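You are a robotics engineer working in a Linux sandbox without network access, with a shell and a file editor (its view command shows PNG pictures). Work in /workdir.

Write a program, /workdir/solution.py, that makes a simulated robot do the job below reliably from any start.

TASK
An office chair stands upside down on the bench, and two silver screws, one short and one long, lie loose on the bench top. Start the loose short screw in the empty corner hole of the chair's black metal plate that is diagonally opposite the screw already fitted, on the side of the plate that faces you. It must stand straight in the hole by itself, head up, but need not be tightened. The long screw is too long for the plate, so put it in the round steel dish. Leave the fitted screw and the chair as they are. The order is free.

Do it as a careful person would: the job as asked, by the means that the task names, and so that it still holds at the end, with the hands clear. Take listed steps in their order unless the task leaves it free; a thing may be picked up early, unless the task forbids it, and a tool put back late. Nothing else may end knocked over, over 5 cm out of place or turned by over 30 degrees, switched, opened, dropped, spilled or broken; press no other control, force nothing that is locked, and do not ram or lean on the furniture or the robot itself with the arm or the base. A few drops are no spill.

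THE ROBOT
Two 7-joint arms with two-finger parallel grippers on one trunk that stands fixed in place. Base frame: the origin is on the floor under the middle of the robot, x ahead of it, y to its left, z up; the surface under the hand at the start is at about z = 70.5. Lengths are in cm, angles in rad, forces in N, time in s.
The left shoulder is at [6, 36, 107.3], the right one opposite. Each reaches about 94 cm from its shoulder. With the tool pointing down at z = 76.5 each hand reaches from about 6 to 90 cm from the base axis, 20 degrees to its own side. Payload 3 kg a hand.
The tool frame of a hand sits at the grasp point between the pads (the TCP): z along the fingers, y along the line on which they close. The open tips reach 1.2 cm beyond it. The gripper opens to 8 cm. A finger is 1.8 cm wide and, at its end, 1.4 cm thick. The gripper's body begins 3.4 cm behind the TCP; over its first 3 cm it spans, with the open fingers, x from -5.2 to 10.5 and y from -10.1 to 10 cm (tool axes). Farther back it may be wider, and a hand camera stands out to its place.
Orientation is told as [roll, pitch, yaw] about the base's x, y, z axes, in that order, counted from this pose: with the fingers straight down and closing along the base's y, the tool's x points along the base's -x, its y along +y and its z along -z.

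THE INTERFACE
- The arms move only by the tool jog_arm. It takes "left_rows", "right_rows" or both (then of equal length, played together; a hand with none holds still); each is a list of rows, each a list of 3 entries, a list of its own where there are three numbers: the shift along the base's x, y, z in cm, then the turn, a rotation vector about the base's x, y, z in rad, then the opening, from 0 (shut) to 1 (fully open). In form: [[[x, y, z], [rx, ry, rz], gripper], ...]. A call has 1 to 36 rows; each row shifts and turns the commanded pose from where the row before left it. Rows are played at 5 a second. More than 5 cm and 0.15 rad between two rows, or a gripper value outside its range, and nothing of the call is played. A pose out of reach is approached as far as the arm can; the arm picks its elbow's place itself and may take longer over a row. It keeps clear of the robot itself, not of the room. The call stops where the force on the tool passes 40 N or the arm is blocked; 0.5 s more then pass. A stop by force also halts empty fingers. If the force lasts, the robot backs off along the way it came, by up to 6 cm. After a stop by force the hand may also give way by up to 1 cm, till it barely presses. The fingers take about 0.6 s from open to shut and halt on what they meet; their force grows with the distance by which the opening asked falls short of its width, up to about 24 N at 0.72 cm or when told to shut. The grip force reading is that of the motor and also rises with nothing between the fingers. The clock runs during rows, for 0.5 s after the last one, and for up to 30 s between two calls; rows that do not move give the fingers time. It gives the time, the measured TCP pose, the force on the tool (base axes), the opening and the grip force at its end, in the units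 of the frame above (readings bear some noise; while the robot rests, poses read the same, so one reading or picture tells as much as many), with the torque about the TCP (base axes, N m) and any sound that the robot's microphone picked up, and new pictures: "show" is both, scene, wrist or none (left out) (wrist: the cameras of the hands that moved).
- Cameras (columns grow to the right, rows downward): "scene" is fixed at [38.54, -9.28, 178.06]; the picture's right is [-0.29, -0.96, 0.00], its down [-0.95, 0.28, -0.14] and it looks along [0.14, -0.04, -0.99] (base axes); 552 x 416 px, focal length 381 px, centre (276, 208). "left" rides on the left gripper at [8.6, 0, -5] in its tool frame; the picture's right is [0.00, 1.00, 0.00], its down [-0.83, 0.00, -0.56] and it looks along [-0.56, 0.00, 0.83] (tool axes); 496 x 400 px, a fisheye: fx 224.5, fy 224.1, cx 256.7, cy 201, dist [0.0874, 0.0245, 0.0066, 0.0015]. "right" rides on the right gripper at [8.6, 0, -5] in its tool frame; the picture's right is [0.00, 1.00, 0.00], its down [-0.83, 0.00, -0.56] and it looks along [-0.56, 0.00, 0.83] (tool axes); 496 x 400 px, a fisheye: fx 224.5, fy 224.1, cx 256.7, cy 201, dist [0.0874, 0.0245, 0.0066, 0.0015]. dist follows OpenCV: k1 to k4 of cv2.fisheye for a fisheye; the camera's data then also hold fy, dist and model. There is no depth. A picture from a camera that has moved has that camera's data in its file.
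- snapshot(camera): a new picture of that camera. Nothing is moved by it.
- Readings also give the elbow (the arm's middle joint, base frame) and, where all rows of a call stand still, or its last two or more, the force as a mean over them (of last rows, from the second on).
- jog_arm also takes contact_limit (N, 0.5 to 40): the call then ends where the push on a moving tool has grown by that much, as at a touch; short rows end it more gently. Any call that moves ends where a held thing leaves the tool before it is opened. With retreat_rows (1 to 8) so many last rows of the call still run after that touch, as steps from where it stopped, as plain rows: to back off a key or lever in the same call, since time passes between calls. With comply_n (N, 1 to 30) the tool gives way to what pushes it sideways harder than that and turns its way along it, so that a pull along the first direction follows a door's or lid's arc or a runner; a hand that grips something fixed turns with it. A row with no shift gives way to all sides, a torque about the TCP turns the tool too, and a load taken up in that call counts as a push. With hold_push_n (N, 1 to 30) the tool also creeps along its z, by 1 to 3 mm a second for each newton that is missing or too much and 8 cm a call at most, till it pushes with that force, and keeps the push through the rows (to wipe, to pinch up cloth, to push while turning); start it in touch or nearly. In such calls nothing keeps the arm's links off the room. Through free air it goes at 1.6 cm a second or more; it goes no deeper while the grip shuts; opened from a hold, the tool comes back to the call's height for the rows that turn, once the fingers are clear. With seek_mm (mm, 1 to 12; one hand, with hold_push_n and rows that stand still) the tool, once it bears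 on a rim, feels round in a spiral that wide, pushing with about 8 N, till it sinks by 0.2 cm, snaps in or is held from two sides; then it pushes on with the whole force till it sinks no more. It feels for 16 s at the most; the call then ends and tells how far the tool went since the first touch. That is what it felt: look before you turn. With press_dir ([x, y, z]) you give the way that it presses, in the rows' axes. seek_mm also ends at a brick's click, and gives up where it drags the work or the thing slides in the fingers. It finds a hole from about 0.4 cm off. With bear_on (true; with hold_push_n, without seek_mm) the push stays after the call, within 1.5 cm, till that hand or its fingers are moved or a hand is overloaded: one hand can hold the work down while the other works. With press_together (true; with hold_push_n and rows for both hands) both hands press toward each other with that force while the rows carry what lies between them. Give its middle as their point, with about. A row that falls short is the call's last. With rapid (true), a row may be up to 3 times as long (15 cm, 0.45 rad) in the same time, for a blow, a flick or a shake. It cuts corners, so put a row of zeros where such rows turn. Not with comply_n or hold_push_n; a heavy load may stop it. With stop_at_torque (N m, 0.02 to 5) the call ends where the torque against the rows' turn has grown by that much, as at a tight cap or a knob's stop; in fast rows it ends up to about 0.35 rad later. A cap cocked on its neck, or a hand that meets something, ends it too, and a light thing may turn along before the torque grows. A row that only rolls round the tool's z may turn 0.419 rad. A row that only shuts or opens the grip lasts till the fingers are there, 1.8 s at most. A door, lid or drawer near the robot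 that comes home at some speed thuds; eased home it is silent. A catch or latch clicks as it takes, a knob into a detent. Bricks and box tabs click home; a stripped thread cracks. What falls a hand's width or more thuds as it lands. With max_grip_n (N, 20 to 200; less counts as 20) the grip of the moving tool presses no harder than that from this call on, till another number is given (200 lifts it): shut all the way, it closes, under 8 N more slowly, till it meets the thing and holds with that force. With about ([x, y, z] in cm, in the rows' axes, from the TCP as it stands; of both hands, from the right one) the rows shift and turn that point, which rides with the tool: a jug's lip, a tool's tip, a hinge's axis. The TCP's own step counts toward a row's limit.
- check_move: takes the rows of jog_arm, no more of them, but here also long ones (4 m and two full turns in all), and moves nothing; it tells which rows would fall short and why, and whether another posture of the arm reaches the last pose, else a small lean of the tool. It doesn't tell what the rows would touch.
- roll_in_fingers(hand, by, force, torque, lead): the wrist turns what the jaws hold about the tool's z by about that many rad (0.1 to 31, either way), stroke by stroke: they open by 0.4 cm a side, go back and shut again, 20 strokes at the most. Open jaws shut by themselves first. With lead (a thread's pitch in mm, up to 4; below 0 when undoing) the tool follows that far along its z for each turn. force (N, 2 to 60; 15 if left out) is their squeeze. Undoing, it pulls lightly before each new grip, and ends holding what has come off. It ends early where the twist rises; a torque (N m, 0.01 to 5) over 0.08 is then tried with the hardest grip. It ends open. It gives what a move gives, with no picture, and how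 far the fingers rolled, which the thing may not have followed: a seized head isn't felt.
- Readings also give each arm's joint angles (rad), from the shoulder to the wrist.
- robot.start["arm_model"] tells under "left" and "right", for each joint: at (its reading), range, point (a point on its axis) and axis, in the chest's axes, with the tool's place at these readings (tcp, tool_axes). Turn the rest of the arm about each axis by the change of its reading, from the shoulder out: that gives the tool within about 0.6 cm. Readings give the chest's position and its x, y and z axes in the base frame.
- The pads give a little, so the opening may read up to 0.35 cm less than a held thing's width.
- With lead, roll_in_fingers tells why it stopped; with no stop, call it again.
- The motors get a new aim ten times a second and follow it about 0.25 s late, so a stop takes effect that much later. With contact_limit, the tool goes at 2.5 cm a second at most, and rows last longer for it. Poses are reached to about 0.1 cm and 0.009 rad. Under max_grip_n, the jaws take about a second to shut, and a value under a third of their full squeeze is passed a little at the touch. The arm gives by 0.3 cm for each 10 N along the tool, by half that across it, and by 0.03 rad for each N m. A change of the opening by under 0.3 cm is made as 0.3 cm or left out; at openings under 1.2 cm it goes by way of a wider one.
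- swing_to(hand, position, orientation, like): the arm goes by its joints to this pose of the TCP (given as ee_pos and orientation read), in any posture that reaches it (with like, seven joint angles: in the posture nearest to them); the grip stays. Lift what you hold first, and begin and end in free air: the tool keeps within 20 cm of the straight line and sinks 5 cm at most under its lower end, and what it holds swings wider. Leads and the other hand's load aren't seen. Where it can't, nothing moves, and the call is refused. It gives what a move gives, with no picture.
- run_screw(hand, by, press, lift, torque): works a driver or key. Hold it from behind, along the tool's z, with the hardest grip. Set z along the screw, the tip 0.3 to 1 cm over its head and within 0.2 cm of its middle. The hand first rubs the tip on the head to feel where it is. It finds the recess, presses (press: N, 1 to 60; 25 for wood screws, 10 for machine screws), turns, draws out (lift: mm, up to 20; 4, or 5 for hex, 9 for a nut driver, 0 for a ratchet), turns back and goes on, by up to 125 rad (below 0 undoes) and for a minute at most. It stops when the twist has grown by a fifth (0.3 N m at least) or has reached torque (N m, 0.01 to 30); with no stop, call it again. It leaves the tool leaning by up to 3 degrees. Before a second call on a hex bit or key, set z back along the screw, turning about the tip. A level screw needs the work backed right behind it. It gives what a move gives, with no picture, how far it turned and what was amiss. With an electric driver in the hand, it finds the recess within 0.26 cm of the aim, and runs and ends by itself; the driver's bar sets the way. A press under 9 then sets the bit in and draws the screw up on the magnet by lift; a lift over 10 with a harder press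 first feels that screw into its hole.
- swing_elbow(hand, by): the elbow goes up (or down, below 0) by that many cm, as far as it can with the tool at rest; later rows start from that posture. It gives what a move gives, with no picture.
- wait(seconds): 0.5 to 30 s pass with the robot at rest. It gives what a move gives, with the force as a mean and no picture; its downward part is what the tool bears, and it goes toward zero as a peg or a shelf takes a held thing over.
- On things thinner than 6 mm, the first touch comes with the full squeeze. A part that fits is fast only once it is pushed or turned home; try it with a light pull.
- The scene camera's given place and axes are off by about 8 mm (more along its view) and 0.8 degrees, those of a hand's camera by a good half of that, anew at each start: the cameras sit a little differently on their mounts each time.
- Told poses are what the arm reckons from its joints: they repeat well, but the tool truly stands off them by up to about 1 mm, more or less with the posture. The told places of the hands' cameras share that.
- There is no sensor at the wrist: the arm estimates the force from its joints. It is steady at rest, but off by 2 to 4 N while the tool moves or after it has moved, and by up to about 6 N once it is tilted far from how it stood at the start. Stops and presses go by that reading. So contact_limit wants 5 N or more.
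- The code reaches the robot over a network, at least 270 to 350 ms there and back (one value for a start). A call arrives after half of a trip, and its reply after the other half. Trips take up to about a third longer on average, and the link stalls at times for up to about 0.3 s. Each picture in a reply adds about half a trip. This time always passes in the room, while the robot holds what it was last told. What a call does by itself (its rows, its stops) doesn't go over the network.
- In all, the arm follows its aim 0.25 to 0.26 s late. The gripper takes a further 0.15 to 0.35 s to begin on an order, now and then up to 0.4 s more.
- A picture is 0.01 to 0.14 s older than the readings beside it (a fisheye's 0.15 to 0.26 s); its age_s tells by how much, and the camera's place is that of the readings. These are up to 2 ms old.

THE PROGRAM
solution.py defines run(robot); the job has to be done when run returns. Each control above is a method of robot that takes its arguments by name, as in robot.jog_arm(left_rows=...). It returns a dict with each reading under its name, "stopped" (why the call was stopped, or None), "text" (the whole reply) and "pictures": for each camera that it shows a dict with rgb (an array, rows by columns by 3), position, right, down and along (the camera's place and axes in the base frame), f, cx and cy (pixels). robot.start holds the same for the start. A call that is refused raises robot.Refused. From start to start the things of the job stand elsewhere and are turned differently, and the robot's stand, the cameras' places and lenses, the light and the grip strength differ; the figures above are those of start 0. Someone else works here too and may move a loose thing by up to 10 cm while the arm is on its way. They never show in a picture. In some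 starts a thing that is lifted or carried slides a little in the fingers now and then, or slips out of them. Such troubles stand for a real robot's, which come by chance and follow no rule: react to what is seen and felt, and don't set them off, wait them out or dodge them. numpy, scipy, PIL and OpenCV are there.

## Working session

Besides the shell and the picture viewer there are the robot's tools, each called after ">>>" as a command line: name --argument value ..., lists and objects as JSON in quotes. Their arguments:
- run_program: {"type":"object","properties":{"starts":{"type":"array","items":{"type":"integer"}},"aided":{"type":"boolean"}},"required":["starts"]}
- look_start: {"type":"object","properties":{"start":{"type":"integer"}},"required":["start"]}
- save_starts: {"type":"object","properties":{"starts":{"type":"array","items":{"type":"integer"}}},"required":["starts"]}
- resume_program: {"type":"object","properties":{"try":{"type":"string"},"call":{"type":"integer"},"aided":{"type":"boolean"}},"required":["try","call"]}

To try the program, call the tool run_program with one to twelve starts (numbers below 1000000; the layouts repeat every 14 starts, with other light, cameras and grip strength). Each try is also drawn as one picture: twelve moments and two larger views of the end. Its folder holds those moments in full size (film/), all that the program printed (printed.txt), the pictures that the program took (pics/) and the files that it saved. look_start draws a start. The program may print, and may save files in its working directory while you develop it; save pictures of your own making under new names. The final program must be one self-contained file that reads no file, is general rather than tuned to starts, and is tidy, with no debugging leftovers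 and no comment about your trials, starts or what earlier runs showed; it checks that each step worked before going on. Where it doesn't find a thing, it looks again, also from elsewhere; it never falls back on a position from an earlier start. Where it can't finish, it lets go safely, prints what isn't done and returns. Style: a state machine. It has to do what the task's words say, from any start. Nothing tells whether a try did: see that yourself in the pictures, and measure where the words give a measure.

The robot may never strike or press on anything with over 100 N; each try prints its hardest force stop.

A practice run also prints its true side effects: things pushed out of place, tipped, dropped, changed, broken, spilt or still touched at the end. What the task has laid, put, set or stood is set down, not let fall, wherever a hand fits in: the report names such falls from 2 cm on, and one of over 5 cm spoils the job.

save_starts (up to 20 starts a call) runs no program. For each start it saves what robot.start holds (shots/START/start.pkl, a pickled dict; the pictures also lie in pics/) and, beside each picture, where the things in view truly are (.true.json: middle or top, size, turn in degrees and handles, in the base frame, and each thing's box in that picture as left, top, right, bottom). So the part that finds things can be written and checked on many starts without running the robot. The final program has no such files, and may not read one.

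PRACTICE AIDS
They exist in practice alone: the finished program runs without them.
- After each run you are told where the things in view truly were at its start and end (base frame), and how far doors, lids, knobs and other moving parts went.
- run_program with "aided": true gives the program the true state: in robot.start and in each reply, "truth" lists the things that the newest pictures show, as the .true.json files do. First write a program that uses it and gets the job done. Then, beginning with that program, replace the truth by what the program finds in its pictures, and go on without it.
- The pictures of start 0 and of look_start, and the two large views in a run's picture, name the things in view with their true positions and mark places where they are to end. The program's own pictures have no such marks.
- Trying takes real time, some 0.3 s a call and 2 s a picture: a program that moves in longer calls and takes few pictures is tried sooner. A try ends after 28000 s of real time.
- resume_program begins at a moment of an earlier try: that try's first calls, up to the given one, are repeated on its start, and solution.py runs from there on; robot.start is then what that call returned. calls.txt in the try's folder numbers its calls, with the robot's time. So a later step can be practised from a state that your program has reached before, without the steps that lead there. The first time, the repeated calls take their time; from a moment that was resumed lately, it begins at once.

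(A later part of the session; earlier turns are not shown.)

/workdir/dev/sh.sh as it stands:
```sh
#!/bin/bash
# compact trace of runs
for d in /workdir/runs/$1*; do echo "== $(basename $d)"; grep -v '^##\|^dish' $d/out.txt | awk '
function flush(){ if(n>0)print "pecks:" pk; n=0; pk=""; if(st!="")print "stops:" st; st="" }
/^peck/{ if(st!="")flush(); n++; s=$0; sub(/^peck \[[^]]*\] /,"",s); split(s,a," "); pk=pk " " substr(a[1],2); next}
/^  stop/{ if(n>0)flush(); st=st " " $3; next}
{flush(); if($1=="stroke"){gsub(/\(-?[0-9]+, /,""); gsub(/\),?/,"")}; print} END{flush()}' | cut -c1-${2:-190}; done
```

>>> run_program --starts '[7,8,9,10,12,13,14,16]'

```text
start 7: the program ran to its end; ended at 866 s after 519 calls; force stops 0; side effects: none; picture: runs/044_start7/film.png
truly, at the start (base frame, cm): short screw middle [53.9, -6.4, 71.0], turned -90.0 degrees; near right plate hole top [85.5, -8.9, 78.0], turned -90.0 degrees; long screw middle [53.5, 7.6, 71.0], turned -90.0 degrees; screw dish middle [54.1, -21.7, 71.8], turned -105.0 degrees; castor middle [63.0, -1.4, 116.7], turned -90.0 degrees; gas lift middle [92.9, 2.5, 106.1], slid to -0.0 (shut -10.0, open 0.0); five-star base middle [92.9, 2.5, 112.1], turned to -0.0 degrees (shut 0.0, open 360.0); stubby screwdriver middle [57.8, -45.9, 72.1], turned 87.0 degrees; tilt housing middle [93.1, 1.8, 84.0], turned to -0.0 degrees (shut 0.0, open 12.0); tilt mechanism middle [92.8, 3.1, 80.3], turned -78.0 degrees; red screwdriver middle [88.8, 19.0, 80.0], turned -175.0 degrees; tension knob middle [94.5, -4.8, 85.2], turned to 360.0 degrees (shut 0.0, open 1440.0); chair seat middle [94.4, 4.2, 74.5], turned -90.0 degrees
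truly, at the end (base frame, cm): short screw middle [85.5, -8.9, 79.2], turned 101.0 degrees; near right plate hole top [85.5, -8.9, 78.0], turned -90.0 degrees; long screw middle [54.5, -21.8, 71.4], turned -116.0 degrees; screw dish middle [54.1, -21.7, 71.8], turned -105.0 degrees; stubby screwdriver middle [57.8, -45.9, 72.1], turned 87.0 degrees; castor middle [63.0, -1.4, 116.6], turned -90.0 degrees
truly, parts that move: gas lift slides from -100 (shut) to 0 (open) mm: -0 at the start, -1.1 to -0 on the way, -1.1 at the end; five-star base turns from 0 (shut) to 360 (open) degrees: -0 at the start, -0 to -0 on the way, -0 at the end; tilt housing turns from 0 (shut) to 12 (open) degrees: -0 at the start, -0 to -0 on the way, -0 at the end; tension knob turns from 0 (shut) to 1440 (open) degrees: 360 at the start, 360 to 360 on the way, 360 at the end; height lever turns from 0 (shut) to 12 (open) degrees: -0 at the start, -0 to -0 on the way, -0 at the end
start_thread: the thread did not catch [1 lines]

start 8: the program ran to its end; ended at 790 s after 472 calls; force stops 1, the hardest at 40 N; side effects: none; picture: runs/044_start8/film.png
truly, at the start (base frame, cm): short screw middle [48.9, -1.4, 71.0], turned -90.0 degrees; near right plate hole top [80.4, -3.9, 78.0], turned -90.0 degrees; long screw middle [48.5, 12.6, 71.0], turned -90.0 degrees; screw dish middle [32.0, -16.5, 71.8], turned -153.0 degrees; castor middle [58.0, 3.6, 116.7], turned -90.0 degrees; castor socket middle [80.7, -21.7, 113.5], turned to 0.0 degrees (shut 0.0, open 360.0); stubby screwdriver middle [52.7, -40.9, 72.1], turned 87.0 degrees; gas lift middle [87.9, 7.5, 106.1], slid to -0.0 (shut -10.0, open 0.0); five-star base middle [87.9, 7.5,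 112.1], turned to -0.0 degrees (shut 0.0, open 360.0); tilt housing middle [88.1, 6.8, 84.0], turned to -0.0 degrees (shut 0.0, open 12.0); tilt mechanism middle [87.8, 8.1, 80.3], turned -78.0 degrees; tension knob middle [89.5, 0.2, 85.2], turned to 360.0 degrees (shut 0.0, open 1440.0); red screwdriver middle [83.8, 24.0, 80.0], turned -175.0 degrees
truly, at the end (base frame, cm): short screw middle [80.5, -3.9, 79.2], turned 157.0 degrees; near right plate hole top [80.5, -3.9, 78.0], turned -90.0 degrees; long screw middle [32.0, -16.5, 71.4], turned -94.0 degrees; screw dish middle [32.0, -16.5, 71.8], turned -153.0 degrees; stubby screwdriver middle [52.7, -40.9, 72.1], turned 87.0 degrees; castor middle [58.0, 3.6, 116.6], turned -90.0 degrees
truly, parts that move: castor socket turns from 0 (shut) to 360 (open) degrees: 0 at the start, 0 to 0 on the way, -0 at the end; gas lift slides from -100 (shut) to 0 (open) mm: -0 at the start, -0.8 to -0 on the way, -0.8 at the end; five-star base turns from 0 (shut) to 360 (open) degrees: -0 at the start, -0 to -0 on the way, -0 at the end; tilt housing turns from 0 (shut) to 12 (open) degrees: -0 at the start, -0 to -0 on the way, -0 at the end; tension knob turns from 0 (shut) to 1440 (open) degrees: 360 at the start, 360 to 360 on the way, 360 at the end; height lever turns from 0 (shut) to 12 (open) degrees: -0 at the start, -0 to -0 on the way, -0 at the end
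start_thread: the screw slipped out of the fingers [1 lines]

start 9: the program ran to its end; ended at 604 s after 343 calls; force stops 0; side effects: none; picture: runs/044_start9/film.png
truly, at the start (base frame, cm): short screw middle [48.9, 3.6, 71.0], turned -90.0 degrees; near right plate hole top [80.5, 1.1, 78.0], turned -90.0 degrees; long screw middle [48.5, 17.6, 71.0], turned -90.0 degrees; screw dish middle [38.9, -6.7, 71.8], turned -89.0 degrees; castor middle [58.0, 8.6, 116.7], turned -90.0 degrees; gas lift middle [87.9, 12.5, 106.1], slid to -0.0 (shut -10.0, open 0.0); five-star base middle [87.9, 12.5, 112.1], turned to -0.0 degrees (shut 0.0, open 360.0); castor socket middle [80.7, -16.7, 113.5], turned to 0.0 degrees (shut 0.0, open 360.0); tilt housing middle [88.1, 11.8, 84.0], turned to -0.0 degrees (shut 0.0, open 12.0); red screwdriver middle [83.8, 29.0, 80.0], turned -175.0 degrees; stubby screwdriver middle [52.7, -35.9, 72.1], turned 87.0 degrees; tilt mechanism middle [87.8, 13.1, 80.3], turned -78.0 degrees; tension knob middle [89.5, 5.2, 85.2], turned to 360.0 degrees (shut 0.0, open 1440.0); chair seat middle [89.4, 14.2, 74.5], turned -90.0 degrees; height lever middle [96.9, 16.9, 84.5], turned to -0.0 degrees (shut 0.0, open 12.0)
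truly, at the end (base frame, cm): short screw middle [80.4, 1.1, 79.2], turned 126.0 degrees; near right plate hole top [80.4, 1.1, 78.0], turned -90.0 degrees; long screw middle [38.8, -6.5, 71.4], turned -90.0 degrees; screw dish middle [38.9, -6.7, 71.8], turned -89.0 degrees; stubby screwdriver middle [52.7, -35.9, 72.1], turned 87.0 degrees; castor middle [58.0, 8.6, 116.6], turned -90.0 degrees
truly, parts that move: gas lift slides from -100 (shut) to 0 (open) mm: -0 at the start, -0.5 to -0 on the way, -0.5 at the end; five-star base turns from 0 (shut) to 360 (open) degrees: -0 at the start, -0 to -0 on the way, -0 at the end; castor socket turns from 0 (shut) to 360 (open) degrees: 0 at the start, 0 to 0 on the way, 0 at the end; tilt housing turns from 0 (shut) to 12 (open) degrees: -0 at the start, -0 to -0 on the way, -0 at the end; tension knob turns from 0 (shut) to 1440 (open) degrees: 360 at the start, 360 to 360 on the way, 360 at the end; height lever turns from 0 (shut) to 12 (open) degrees: -0 at the start, -0 to -0 on the way, -0 at the end
 [0 lines]

start 10: the program ran to its end; ended at 607 s after 362 calls; force stops 0; side effects: none; picture: runs/044_start10/film.png
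truly, at the start (base frame, cm): short screw middle [48.9, -1.4, 71.0], turned -90.0 degrees; near right plate hole top [80.5, -3.9, 78.0], turned -90.0 degrees; long screw middle [48.5, 12.6, 71.0], turned -90.0 degrees; screw dish middle [33.0, -24.8, 71.8], turned -29.0 degrees; castor middle [58.0, 3.6, 116.7], turned -90.0 degrees; stubby screwdriver middle [52.8, -40.9, 72.1], turned 87.0 degrees; castor socket middle [80.7, -21.6, 113.5], turned to 0.0 degrees (shut 0.0, open 360.0); five-star base middle [87.9, 7.5, 112.1], turned to -0.0 degrees (shut 0.0, open 360.0); gas lift middle [87.9, 7.5, 106.1], slid to -0.0 (shut -10.0, open 0.0)
truly, at the end (base frame, cm): short screw middle [80.4, -3.9, 79.2], turned 98.0 degrees; near right plate hole top [80.4, -3.9, 78.0], turned -90.0 degrees; long screw middle [33.0, -24.8, 71.4], turned -110.0 degrees; screw dish middle [33.0, -24.8, 71.8], turned -29.0 degrees; stubby screwdriver middle [52.8, -40.9, 72.1], turned 87.0 degrees; castor middle [58.0, 3.6, 116.6], turned -90.0 degrees
truly, parts that move: castor socket turns from 0 (shut) to 360 (open) degrees: 0 at the start, 0 to 0 on the way, 0 at the end; five-star base turns from 0 (shut) to 360 (open) degrees: -0 at the start, -0 to -0 on the way, 0 at the end; gas lift slides from -100 (shut) to 0 (open) mm: -0 at the start, -0.6 to -0 on the way, -0.6 at the end; tilt housing turns from 0 (shut) to 12 (open) degrees: -0 at the start, -0 to -0 on the way, -0 at the end; tension knob turns from 0 (shut) to 1440 (open) degrees: 360 at the start, 360 to 360 on the way, 360 at the end; height lever turns from 0 (shut) to 12 (open) degrees: -0 at the start, -0 to -0 on the way, -0 at the end
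 [0 lines]

start 12: the program ran to its end; ended at 546 s after 325 calls; force stops 0; side effects: none; picture: runs/044_start12/film.png
truly, at the start (base frame, cm): short screw middle [48.9, -1.4, 71.0], turned -90.0 degrees; near right plate hole top [80.4, -3.9, 78.0], turned -90.0 degrees; long screw middle [48.5, 12.6, 71.0], turned -90.0 degrees; screw dish middle [50.0, -16.9, 71.8], turned -91.0 degrees; castor middle [58.0, 3.6, 116.7], turned -90.0 degrees; castor middle [76.7, 33.5, 116.7], turned -90.0 degrees; stubby screwdriver middle [52.7, -40.9, 72.1], turned 87.0 degrees; castor socket middle [80.7, -21.7, 113.5], turned to 0.0 degrees (shut 0.0, open 360.0); gas lift middle [87.9, 7.5, 106.1], slid to -0.0 (shut -10.0, open 0.0); five-star base middle [87.9, 7.5, 112.1], turned to -0.0 degrees (shut 0.0, open 360.0); tilt housing middle [88.1, 6.8, 84.0], turned to -0.0 degrees (shut 0.0, open 12.0); red screwdriver middle [83.8, 24.0, 80.0], turned -175.0 degrees
truly, at the end (base frame, cm): short screw middle [80.5, -3.9, 79.2], turned 128.0 degrees; near right plate hole top [80.5, -3.9, 78.0], turned -90.0 degrees; long screw middle [49.9, -16.6, 71.4], turned -109.0 degrees; screw dish middle [50.1, -16.8, 71.8], turned -91.0 degrees; stubby screwdriver middle [52.7, -40.9, 72.1], turned 87.0 degrees; castor middle [58.0, 3.6, 116.6], turned -90.0 degrees
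truly, parts that move: castor socket turns from 0 (shut) to 360 (open) degrees: 0 at the start, 0 to 0 on the way, 0 at the end; gas lift slides from -100 (shut) to 0 (open) mm: -0 at the start, -0.6 to -0 on the way, -0.6 at the end; five-star base turns from 0 (shut) to 360 (open) degrees: -0 at the start, -0 to -0 on the way, -0 at the end; tilt housing turns from 0 (shut) to 12 (open) degrees: -0 at the start, -0 to -0 on the way, -0 at the end; tension knob turns from 0 (shut) to 1440 (open) degrees: 360 at the start, 360 to 360 on the way, 360 at the end; height lever turns from 0 (shut) to 12 (open) degrees: -0 at the start, -0 to -0 on the way, -0 at the end
 [0 lines]

start 13: the program ran to its end; ended at 538 s after 326 calls; force stops 0; side effects: none; picture: runs/044_start13/film.png
truly, at the start (base frame, cm): short screw middle [48.9, 8.6, 71.0], turned -90.0 degrees; near right plate hole top [80.5, 6.1, 78.0], turned -90.0 degrees; long screw middle [48.5, 22.6, 71.0], turned -90.0 degrees; screw dish middle [37.0, -14.4, 71.8], turned 23.0 degrees; castor middle [58.0, 13.6, 116.7], turned -90.0 degrees; stubby screwdriver middle [52.8, -30.9, 72.1], turned 87.0 degrees; gas lift middle [87.9, 17.5, 106.1], slid to -0.0 (shut -10.0, open 0.0); five-star base middle [87.9, 17.5, 112.1], turned to -0.0 degrees (shut 0.0, open 360.0)
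truly, at the end (base frame, cm): short screw middle [80.5, 6.1, 79.2], turned 101.0 degrees; near right plate hole top [80.5, 6.1, 78.0], turned -90.0 degrees; long screw middle [36.9, -14.2, 71.4], turned -98.0 degrees; screw dish middle [37.0, -14.4, 71.8], turned 23.0 degrees; stubby screwdriver middle [52.8, -30.9, 72.1], turned 87.0 degrees
truly, parts that move: gas lift slides from -100 (shut) to 0 (open) mm: -0 at the start, -0.5 to -0 on the way, -0.5 at the end; five-star base turns from 0 (shut) to 360 (open) degrees: -0 at the start, -0 to -0 on the way, -0 at the end; tension knob turns from 0 (shut) to 1440 (open) degrees: 360 at the start, 360 to 360 on the way, 360 at the end; tilt housing turns from 0 (shut) to 12 (open) degrees: -0 at the start, -0 to -0 on the way, -0 at the end; height lever turns from 0 (shut) to 12 (open) degrees: -0 at the start, -0 to -0 on the way, -0 at the end
 [0 lines]

start 14: the program ran to its end; ended at 933 s after 571 calls; force stops 0; side effects: none; picture: runs/044_start14/film.png
truly, at the start (base frame, cm): short screw middle [53.9, 3.6, 71.0], turned -90.0 degrees; near right plate hole top [85.5, 1.1, 78.0], turned -90.0 degrees; long screw middle [53.5, 17.6, 71.0], turned -90.0 degrees; screw dish middle [36.5, -28.1, 71.8], turned 105.0 degrees; castor middle [63.0, 8.6, 116.7], turned -90.0 degrees; stubby screwdriver middle [57.7, -35.9, 72.1], turned 87.0 degrees; gas lift middle [92.9, 12.5, 106.1], slid to -0.0 (shut -10.0, open 0.0); five-star base middle [92.9, 12.5, 112.1], turned to -0.0 degrees (shut 0.0, open 360.0); red screwdriver middle [88.8, 29.0, 80.0], turned -175.0 degrees; tilt housing middle [93.1, 11.8, 84.0], turned to -0.0 degrees (shut 0.0, open 12.0); tilt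 mechanism middle [92.8, 13.1, 80.3], turned -78.0 degrees
truly, at the end (base frame, cm): short screw middle [85.4, 1.1, 79.2], turned 128.0 degrees; near right plate hole top [85.4, 1.1, 78.0], turned -90.0 degrees; long screw middle [36.7, -27.9, 71.4], turned 16.0 degrees; screw dish middle [36.5, -28.1, 71.8], turned 105.0 degrees; stubby screwdriver middle [57.7, -35.9, 72.1], turned 87.0 degrees
truly, parts that move: gas lift slides from -100 (shut) to 0 (open) mm: -0 at the start, -1.2 to -0 on the way, -1.2 at the end; five-star base turns from 0 (shut) to 360 (open) degrees: -0 at the start, -0 to -0 on the way, 0 at the end; tilt housing turns from 0 (shut) to 12 (open) degrees: -0 at the start, -0 to -0 on the way, -0 at the end; tension knob turns from 0 (shut) to 1440 (open) degrees: 360 at the start, 360 to 360 on the way, 360 at the end; height lever turns from 0 (shut) to 12 (open) degrees: -0 at the start, -0 to -0 on the way, -0 at the end
start_thread: the thread did not catch [1 lines]

start 16: the program ran to its end; ended at 988 s after 597 calls; force stops 0; side effects: none; picture: runs/044_start16/film.png
truly, at the start (base frame, cm): short screw middle [48.9, -6.4, 71.0], turned -90.0 degrees; near right plate hole top [80.4, -8.9, 78.0], turned -90.0 degrees; long screw middle [48.5, 7.6, 71.0], turned -90.0 degrees; screw dish middle [35.4, -20.5, 71.8], turned 140.0 degrees; castor middle [58.0, -1.4, 116.7], turned -90.0 degrees; castor socket middle [80.7, -26.7, 113.5], turned to 0.0 degrees (shut 0.0, open 360.0); gas lift middle [87.9, 2.5, 106.1], slid to -0.0 (shut -10.0, open 0.0); five-star base middle [87.9, 2.5, 112.1], turned to -0.0 degrees (shut 0.0, open 360.0); stubby screwdriver middle [52.7, -45.9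, 72.1], turned 87.0 degrees; red screwdriver middle [83.8, 19.0, 80.0], turned -175.0 degrees
truly, at the end (base frame, cm): short screw middle [80.5, -8.9, 79.2], turned 131.0 degrees; near right plate hole top [80.5, -8.9, 78.0], turned -90.0 degrees; long screw middle [35.5, -20.4, 71.4], turned 30.0 degrees; screw dish middle [35.4, -20.5, 71.8], turned 140.0 degrees; stubby screwdriver middle [52.7, -45.9, 72.1], turned 87.0 degrees; castor middle [58.0, -1.4, 116.6], turned -90.0 degrees
truly, parts that move: castor socket turns from 0 (shut) to 360 (open) degrees: 0 at the start, 0 to 0 on the way, 0 at the end; gas lift slides from -100 (shut) to 0 (open) mm: -0 at the start, -1.3 to -0 on the way, -1.3 at the end; five-star base turns from 0 (shut) to 360 (open) degrees: -0 at the start, -0 to -0 on the way, 0 at the end; tilt housing turns from 0 (shut) to 12 (open) degrees: -0 at the start, -0 to -0 on the way, -0 at the end; tension knob turns from 0 (shut) to 1440 (open) degrees: 360 at the start, 360 to 360 on the way, 360 at the end; height lever turns from 0 (shut) to 12 (open) degrees: -0 at the start, -0 to -0 on the way, -0 at the end
start_thread: the thread did not catch [1 lines]
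```

```bash
/workdir/dev/sh.sh 044 130 | grep -v '^hole\|^upright\|^inspected True\|^in dish'
```

```text
== 044_start10
screw [47.24 13.21 71.15] 337.34 3.05 70.50
screw [48.11 -0.88 71.15] 331.21 2.25 70.50
pinch [-0.44 -0.    0.82] -1.21 1.14 None [48.   -0.84 75.14]
pecks: 8.84 8.50 8.13
stops: -0.67 0.71 0.62 -0.64 -0.65 0.63 0.71 -0.49
stroke z 80.21 idle -1.36 
holds True [ 1.7 -3.7  4.2] None
holds True [ 2.8 -0.9  7.1] None
== 044_start12
screw [47.22 13.23 71.15] 337.74 3.05 70.50
screw [48.13 -0.84 71.15] 328.87 2.25 70.50
pinch [-0.45 -0.    0.8 ] 0.92 1.15 None [48.05 -0.85 75.1 ]
pecks: 8.82 8.04
stops: -0.56 0.46 0.54 -0.12 -0.57 -0.02 0.41 -0.60
stroke z 80.23 idle 0.34 
holds True [-4.8 -4.   1.1] None
holds True [-2.2 -6.3  3.5] None
== 044_start13
screw [47.35 23.18 71.15] 337.00 3.05 70.50
screw [48.25  9.1  71.15] 330.82 2.25 70.50
pinch [-0.47 -0.    0.83] 2.83 1.13 None [48.21  8.99 74.97]
pecks: 8.86 8.04
stops: -0.54 0.51 0.50 -0.51
stroke z 80.26 idle -1.70 
holds True [-5.1 -0.5  2.9] None
holds True [0.4 1.9 4.5] None
== 044_start14
screw [52.18 18.26 71.15] 337.13 3.05 70.50
screw [53.07  4.15 71.15] 331.54 2.25 70.50
pinch [-0.42 -0.    0.88] 1.70 1.16 None [53.13  4.09 75.14]
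pecks: 9.02 9.02 8.21
stops: -0.72 0.38 0.39 -0.73
stroke z 80.25 idle 0.35 
holds False [4.2 3.7 5.7] None
stops: -0.71 0.10 0.16 -0.72
stroke z 80.13 idle 4.22 
holds False [2.2 4.3 5.7] None
!! start_thread the thread did not catch call 247 [84.46  0.68 80.84] [27.97 36.   -1.72] [0.375, 1.218, 0.087, 1.045, -0.168, 0.2
inspected False [85.65  1.16 80.25] None
holds False [3.5 2.7 0.9] None
regripped 1.14 None
stops: -0.62 -0.04 0.27 -0.60 -0.40 0.35 0.13 -0.60
stroke z 80.10 idle 1.35 
holds False [1.8 1.5 5.5] None
stops: -0.66 0.39 0.35 -0.56
stroke z 80.21 idle 0.53 
holds True [2.3 1.7 3.5] None
holds True [5.3 2.5 6.3] None
== 044_start16
screw [47.23  8.2  71.15] 335.36 3.05 70.50
screw [48.03 -5.99 71.15] 333.20 2.25 70.50
pinch [-0.45  0.    0.81] 1.47 1.15 None [48.05 -5.95 75.07]
pecks: 8.95 8.11
stops: -0.69 0.32 0.39 -0.69
stroke z 80.07 idle -1.70 
holds False [-1.3 -2.1  4.8] None
stops: -0.90 0.40 0.31 None -0.99 0.17 0.26 -0.97
stroke z 80.28 idle -1.12 
holds False [-2.3 -2.5  6. ] None
!! start_thread the thread did not catch call 280 [79.56 -9.35 80.66] [27.76 35.59 -1.4 ] [0.227, 0.948, 0.129, 1.592, -0.08, -0.0
inspected False [80.73 -8.9  80.25] None
holds False [ 0.2 -3.9 -1.2] None
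regripped 1.15 None
stops: -0.55 0.04 0.79 -0.34 -0.28 0.65
stroke z 80.16 idle 0.21 
holds False [-0.1 -1.7  4.9] None
stops: -0.40 0.67 0.59 -0.42
stroke z 80.25 idle -0.71 
holds True [-5.4 -2.8  1.2] None
holds True [-2.1 -1.7  7.2] None
== 044_start7
screw [52.35  8.16 71.15] 336.70 3.05 70.50
screw [53.24 -5.87 71.15] 325.72 2.25 70.50
pinch [-0.43 -0.    0.77] -0.72 1.15 None [53.15 -5.92 75.17]
pecks: 8.88 8.08
stops: -0.58 0.43 0.42 -0.12 -0.49 0.43
stroke z 80.29 idle -0.88 
holds False [-4.9 -0.8  4.9] None
stops: -0.53 0.61 0.42 -0.47
stroke z 80.27 idle -0.88 
holds False [-1.7  0.5  5.5] None
!! start_thread the thread did not catch call 254 [84.77 -9.32 80.78] [27.82 35.99  0.83] [0.162, 1.093, 0.209, 1.311, -0.082, 0.1
inspected False [85.21 -8.98 80.25] None
holds False [-1.2  1.6  0.1] None
regripped 1.15 None
stops: -0.72 -0.03 0.08 None -0.68 0.50 0.51 -0.56
stroke z 80.27 idle -0.95 
holds True [-2.2 -2.1  5.4] None
holds True [-7.3 -3.5  0. ] None
== 044_start8
screw [47.22 13.23 71.15] 337.04 3.05 70.50
screw [48.07 -0.9  71.15] 329.18 2.25 70.50
pinch [-0.46 -0.    0.9 ] 2.49 1.13 None [48.09 -0.87 75.13]
pecks: 9.00 9.00 8.72 8.27
stops: -0.73 0.33 0.33 -0.69
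!! swing_head the screw slipped out of the fingers call 165 [80.13 -4.92 81.38] [68.43 36.03 -2.73] [-0.168, 1.175, 0.709, 1.361, 
inspected False [80.08 -3.6  80.25] None
holds False [ 0.2 -0.1  0.1] None
regripped 1.13 None
stops: -0.42 0.16 0.60 -0.36 -0.42 0.52
stroke z 80.16 idle 0.19 
holds False [-1.9 -3.7  7. ] None
stops: -0.56 0.51 0.55 -0.58
stroke z 80.19 idle -0.10 
holds True [-3.  -1.6  5.2] None
holds True [ 3.  -2.7  7. ] None
== 044_start9
screw [47.14 18.17 71.15] 337.43 3.05 70.50
screw [48.05  4.16 71.15] 327.85 2.25 70.50
screw [47.28 12.2  71.15] 342.13 2.25 70.50
pinch [-0.41 -0.    0.84] 0.77 1.14 None [47.27 12.09 75.15]
pecks: 8.78 7.95
stops: -0.57 0.45 0.49 -0.53
stroke z 80.20 idle -0.95 
holds True [-3.4  0.3  4.7] None
holds True [ 1.1 -2.   6.7] None
```

```bash
cd /workdir; wc -l dev/main.py; sed -n 1,330p dev/main.py
```

```text
1116 dev/main.py
"""Starts the short screw in the chair's plate and puts the long screw in the steel dish.

The right arm does the work and looks with its own camera; the left arm stays out of the way.
Lengths are in cm, angles in degrees, forces in N.
"""
import copy
import itertools
from collections import Counter, namedtuple

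import cv2
import numpy as np
from scipy.ndimage import find_objects, gaussian_filter1d
from scipy.optimize import least_squares
from scipy.spatial.transform import Rotation

# Heights in the base frame.
BENCH = 70.5
SEAT = BENCH + 8.0              # the seat's underside, with the nut that shows through the hole
PLATE = SEAT + 0.3
MOUTH = SEAT - 0.5              # where the nut's thread begins
STAR = BENCH + 39.5             # the chair's legs spread out above this
TRAVEL = SEAT + 2.0

# The chair in its own frame: origin at the near right hole, x along the plate away from the robot.
PATCHES = np.array([[-9.2, 5.63], [-7.57, 18.68]])      # bare wood round two nuts of the seat
DIAGONAL = np.array([15.5, 20.35])                      # the corner opposite that hole
HUB = np.array([9.7, 9.6])
FRONT = np.array([-29.0, 10.0])                         # the middle of the free bench before the seat

# The loose things.
SHORT, LONG = 2.25, 3.05        # from the head's rim to the tip
HEAD_RADIUS = 0.65
DISH_RADIUS, DISH_HEIGHT = 6.9, 2.6

# The arm and the hand (tool frame).
SHOULDER = np.array([6.0, -36.0, 107.3])
FOLDED, ARM_LENGTH, WRIST_BACK, WRIST_OFFSET = 24.0, 71.5, 20.7, 8.8
FINGER_MARK = np.array([0.87, 1.19, 0.99])              # end of the white strip on a shut finger
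HEAD_GRIP = np.array([-0.43, 0.0, 0.82])                # where the short screw's head is pinched
PICK_PITCH, HANG_PITCH = -45.0, 36.0                    # the pinched screw lies / hangs upright

# Headings of the hand at the hole, in the chair's frame; the knob and the housing bound them.
ENTRY, STROKE, SHORT_STROKE = 16.0, (66.0, -38.0), (52.0, -16.0)
PRESS = 5.0                     # on the screw while it is turned

UP = np.array([0.0, 0.0, 1.0])
FINGERS_DOWN = np.diag([-1.0, 1.0, -1.0])

Screw = namedtuple('Screw', 'head yaw length level')


class Trouble(Exception):
    """A step did not work."""


# ------------------------------------------------------------------------------------ geometry

def heading(yaw):
    return np.array([np.cos(np.radians(yaw)), np.sin(np.radians(yaw)), 0.0])


def bearing(vector):
    return float(np.degrees(np.arctan2(vector[1], vector[0])))


def nearest_turn(angle, to):
    return to + (angle - to + 180) % 360 - 180


def at_height(point, z):
    return np.array([point[0], point[1], z], float)


def apart(a, b):
    return float(np.hypot(a[0] - b[0], a[1] - b[1]))


class Pose:
    """A pose that puts the tool's point `by` at `point`. Pitch above 0 lowers the camera side."""

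    def __init__(self, point, yaw, pitch=0.0, roll=0.0, by=(0, 0, 0)):
        self.angles = np.array([yaw, pitch, roll], float)
        self.yaw, self.pitch, self.roll = self.angles
        turn = Rotation.from_euler('ZXY', [yaw, roll, -pitch], degrees=True)
        self.axes = turn.as_matrix() @ FINGERS_DOWN
        self.tcp = np.asarray(point, float) - self.axes @ np.asarray(by, float)

    def place(self, points):
        return self.tcp + np.asarray(points, float) @ self.axes.T

    def shifted(self, shift):
        return Pose(self.tcp + shift, *self.angles)

    def at_height(self, z):
        return Pose(at_height(self.tcp, z), *self.angles)

    def hovering(self, z):
        """The pose at that height, moved away from the shoulder if the arm cannot fold so far."""
        outward = heading(bearing(self.tcp - SHOULDER))
        poses = [self.at_height(z).shifted(out * outward) for out in range(9)]
        return next((pose for pose in poses if pose.stretch() > FOLDED), poses[0])

    def stretch(self):
        """The distance from the shoulder to the end of the forearm."""
        span = SHOULDER - self.place([0, 0, -WRIST_BACK])
        along = span @ self.axes[:, 2]
        return np.hypot(along, np.linalg.norm(span - along * self.axes[:, 2]) - WRIST_OFFSET)

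    def reachable(self):
        twist = self.yaw - bearing(self.tcp - SHOULDER)
        wrist = self.place([0, 0, -WRIST_BACK])
        return -95 < twist < 165 and wrist[0] > 22 and FOLDED < self.stretch() < ARM_LENGTH - 1


def hand_outline(opening):
    """Points on the fingers, and on the gripper's body, the camera and the wrist."""
    fingers = [(x, side * (opening / 2 + out), z) for side in (-1, 1) for x in (-0.9, 0.9)
               for out, z in ((0, 1.2), (1.4, 1.2), (2.7, -2.3))]
    body = [(x, y, z) for y in np.linspace(-10.2, 10.2, 11)
            for x, z in ((3.4, -3.4), (0, -3.4), (-3.4, -3.4), (-5.2, -6.4), (-4.5, -10))]
    camera = [(10.5, y, z) for y in (-2.5, 2.5) for z in (-5, -9)]
    wrist = [(x, y, z) for x, y in ((5, 0), (-5, 0), (0, 5), (0, -5)) for z in (-14, -20, -28)]
    return np.array(fingers), np.array(body + camera + wrist)


def low_pose(point, floor, yaw, pitch, roll, opening):
    """The pose with the fingers' lowest corner just over the floor at that point."""
    height = floor + 0.1 + opening * abs(np.radians(roll))
    return Pose(at_height(point, height), yaw, pitch, roll, by=[-0.9 if pitch < -1 else 0, 0, 1.2])


class Chair:
    def __init__(self, hole, yaw):
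        self.hole, self.yaw = at_height(hole, SEAT), yaw
        self.axes = np.array([heading(yaw), heading(yaw + 90)])

    def world(self, local, z):
        return at_height(self.hole + np.asarray(local, float) @ self.axes, z)

    def local(self, points):
        return (np.asarray(points) - self.hole) @ self.axes.T

    def covers(self, points, margin=0.0):
        x, y = np.moveaxis(self.local(points), -1, 0)
        return (x > -14.6 + 0.113 * y - margin) & (y > -10.5 - margin) & (y < 42 + margin)

    def hits(self, points):
        """Whether any point is in the seat, the mechanism, the column or among the legs."""
        local, z = self.local(points), points[:, 2]
        x, y = local.T
        from_hub = np.linalg.norm(local - HUB, axis=1)
        seat = self.covers(points, 1.0) & (z < SEAT)
        flange = (x > 3.8) & (y > 0.5) & (y < 20) & (z < SEAT + 4)
        knob = (x > 5.5) & (y > -2) & (y < 19) & (z < SEAT + 11)
        return bool(np.any(seat | flange | knob | (from_hub < 5) | ((from_hub < 36) & (z > STAR))))


# -------------------------------------------------------------------------------------- vision

class View:
    """A fisheye picture of the hand's camera. `mount` is its place and axes in the tool frame."""

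    def __init__(self, picture, mount, pose=None):
        self.rgb = np.asarray(picture['rgb'], np.float32)
        self.grey = self.rgb.mean(axis=2)
        self.focal = np.array([picture['f'], picture['fy']])
        self.centre = np.array([picture['cx'], picture['cy']])
        self.dist = np.array(picture['dist'])
        self.mount = mount
        self.position, self.axes = mount
        if pose is not None:
            self.position, self.axes = pose.place(self.position), pose.axes @ self.axes

    def in_hand(self, mount=None):
        view = copy.copy(self)
        view.position, view.axes = mount or self.mount
        return view

    def project(self, points):
        seen = (np.asarray(points, float) - self.position) @ self.axes
        radius = np.maximum(np.linalg.norm(seen[..., :2], axis=-1, keepdims=True), 1e-9)
        angle = np.arctan2(radius, seen[..., 2:])
        bent = angle * np.polyval(np.r_[self.dist[::-1], 1], angle ** 2)
        return seen[..., :2] / radius * bent * self.focal + self.centre

    def sample(self, image, points):
        pixels = self.project(points).astype(np.float32)
        return cv2.remap(image, pixels[..., 0], pixels[..., 1], cv2.INTER_CUBIC)

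    def patch(self, origin, along, across, xs, ys):
        """The grey picture drawn on a plane, with columns `along` and rows `across`."""
        return self.sample(self.grey, grid(origin, along, across, xs, ys))

    def plan(self, z, step, half=42):
        """The picture drawn on a level plane: colours, where the hand hides nothing, and places."""
        xs = np.arange(-half, half, step)
        points = grid(at_height(self.position, z), [1, 0, 0], [0, 1, 0], xs, xs)
        pixels = self.project(points)
        last = [self.grey.shape[1] - 3, self.in_hand().project([0, 4, 2.1])[1]]
        seen = np.all((pixels > 2) & (pixels < last), axis=-1)
        seen &= np.linalg.norm(pixels - self.centre, axis=-1) < 1.13 * self.focal[0]
        return np.maximum(self.sample(self.rgb, points), 0), seen, points


def grid(origin, along, across, xs, ys):
    return (np.asarray(origin, float) + xs[None, :, None] * np.asarray(along, float)
            + ys[:, None, None] * np.asarray(across, float))


def blur(image, sigma):
    return cv2.GaussianBlur(np.float32(image), (0, 0), sigma)


def bright_detail(image, size):
    """What is brighter than its surroundings and narrower than `size` pixels."""
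    ground = cv2.morphologyEx(blur(image, size / 24), cv2.MORPH_OPEN, np.ones((size, size)))
    return image - cv2.blur(ground, (size, size))


def blobs(mask, points, gap):
    """The places of each connected part of a mask, with gaps up to `gap` pixels bridged."""
    closed = cv2.morphologyEx(np.uint8(mask), cv2.MORPH_CLOSE, np.ones((gap, gap)))
    labels = cv2.connectedComponents(closed)[1]
    return [points[box][labels[box] == k] for k, box in enumerate(find_objects(labels), 1)]


def long_axis(blob):
    """A blob's direction, and its points measured along and across that direction."""
    spread = blob - blob.mean(axis=0)
    yaw = bearing(np.linalg.svd(spread, full_matrices=False)[2][0])
    return yaw, spread @ heading(yaw), spread @ heading(yaw + 90)


def peak(values):
    """The index of the maximum, to a fraction."""
    i = int(np.clip(np.argmax(values), 1, len(values) - 2))
    before, top, after = values[i - 1:i + 2]
    bend = before - 2 * top + after
    return i + (float(np.clip(0.5 * (before - after) / bend, -1, 1)) if bend < 0 else 0)


def best_match(image, template):
    """Row and column of the template's middle where it fits best, and how well."""
    scores = cv2.matchTemplate(np.float32(image), np.float32(template), cv2.TM_CCOEFF_NORMED)
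    row, column = np.unravel_index(np.argmax(scores), scores.shape)
    middle = (np.array(template.shape) - 1) / 2
    return peak(scores[:, column]) + middle[0], peak(scores[row]) + middle[1], scores.max()


def finger_mark(view, expected):
    """The pixel at the end of a finger's white strip, and how well the strip shows."""
    step = 0.02
    xs, ys = np.arange(-1.9, 1.9, step), np.arange(-2.4, 3.0, step)
    image = view.patch(expected, [0, 1, 0], [0, 0, -1], xs, ys)
    strip = np.zeros((81, 65))
    strip[25:, 20:45] = 1
    row, column, score = best_match(image, strip)
    row, column = int(row) - 40, int(column) - 32
    sides = gaussian_filter1d(image[row + 35:row + 75, column:column + 65].mean(0), 2.5, order=1)
    end = gaussian_filter1d(image[row:row + 50, column + 27:column + 38].mean(1), 2.5, order=1)
    shift = [0, xs[column] + step * (peak(sides) + peak(-sides)) / 2, -ys[row] - step * peak(end)]
    return view.project(expected + shift), score


def fit_mount(shots):
    """The camera's true seat on the hand, from views of the fingers at several openings."""
    marks, pixels = [], []
    for (view, opening), side in itertools.product(shots, (-1, 1)):
        mark = (FINGER_MARK + [0, opening / 2, 0]) * [1, side, 1]
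        pixel, score = finger_mark(view.in_hand(), mark)
        if score > 0.85:
            marks.append(mark)
            pixels.append(pixel)
    if len(marks) < 2 * len(shots) - 1:
        return None
    view = shots[0][0]

    def mount(change):
        return view.mount[0] + change[:3], Rotation.from_rotvec(change[3:]).apply(view.mount[1].T).T

    def misfit(change):
        errors = view.in_hand(mount(change)).project(marks) - pixels
        return np.r_[errors.ravel() / 0.2, change[:3] / 0.5, change[3:] / 0.006]

    fit = least_squares(misfit, np.zeros(6))
    return mount(fit.x) if np.abs(fit.fun[:-6]).max() < 2.5 else None


def spot_chair(view):
    """The chair's pose from the two patches of bare wood near the seat's front edge."""
    step = 0.15
    rgb, seen, points = view.plan(SEAT, step)
    rgb = blur(rgb, 1)
    grey = rgb.mean(axis=2)
    warmth = (rgb[..., 0] - rgb[..., 2]) / (3 * grey + 30)
    wood = seen & (warmth - np.median(warmth[seen]) > 0.05) & (bright_detail(grey, 41) > 0.3 * grey)
    found = [b.mean(axis=0) for b in blobs(wood, points, 7)
             if 3.5 < len(b) * step ** 2 < 11 and np.ptp(long_axis(b)[1]) < 4.6]
    chairs = []
    for right, left in itertools.permutations(found, 2):
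        yaw = nearest_turn(bearing(left - right) - bearing(PATCHES[1] - PATCHES[0]), 0)
        if abs(apart(left, right) - apart(*PATCHES)) < 0.6 and abs(yaw) < 60:
            chairs.append(Chair(Chair(right, yaw).world(-PATCHES[0], SEAT), yaw))
    return min(chairs, key=lambda chair: apart(chair.hole, view.position), default=None)


def spot_fitted_screw(view, chair):
    """Whether a silver head shows at the corner diagonally opposite the hole."""
    xs = np.arange(-3, 3, 0.1)
    image = blur(view.patch(chair.world(DIAGONAL, PLATE + 0.3), *chair.axes, xs, xs), 2)
    return image[15:45, 15:45].max() > 1.5 * np.median(image) + 8


def spot_hole(view, chair):
    """The middle of the nut, which shows as two bright crescents in the plate's slot."""
    step = 0.03
    xs = np.arange(-2.2, 2.2, step)
    image = np.log(np.maximum(view.patch(chair.hole, *chair.axes, xs, xs), 0) + 20)
    x, y = np.meshgrid(*[np.arange(-25, 26) * step] * 2)
    nut = blur((np.hypot(x, y) > 0.36) & (np.hypot(x, np.maximum(abs(y) - 0.18, 0)) < 0.43), 1.5)
    row, column, score = best_match(image - blur(image, 8), nut - blur(nut, 8))
    return chair.world(xs[0] + step * np.array([column, row]), SEAT) if score > 0.48 else None


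def spot_head(view, chair):
    """The middle of a screw's head that stands over the hole or leans beside it."""
    step = 0.03
    xs = np.arange(-2.0, 2.0, step)
    origin = at_height(chair.hole, MOUTH + SHORT)
    image = np.log(np.maximum(view.patch(origin, *chair.axes, xs, xs), 0) + 20)
```

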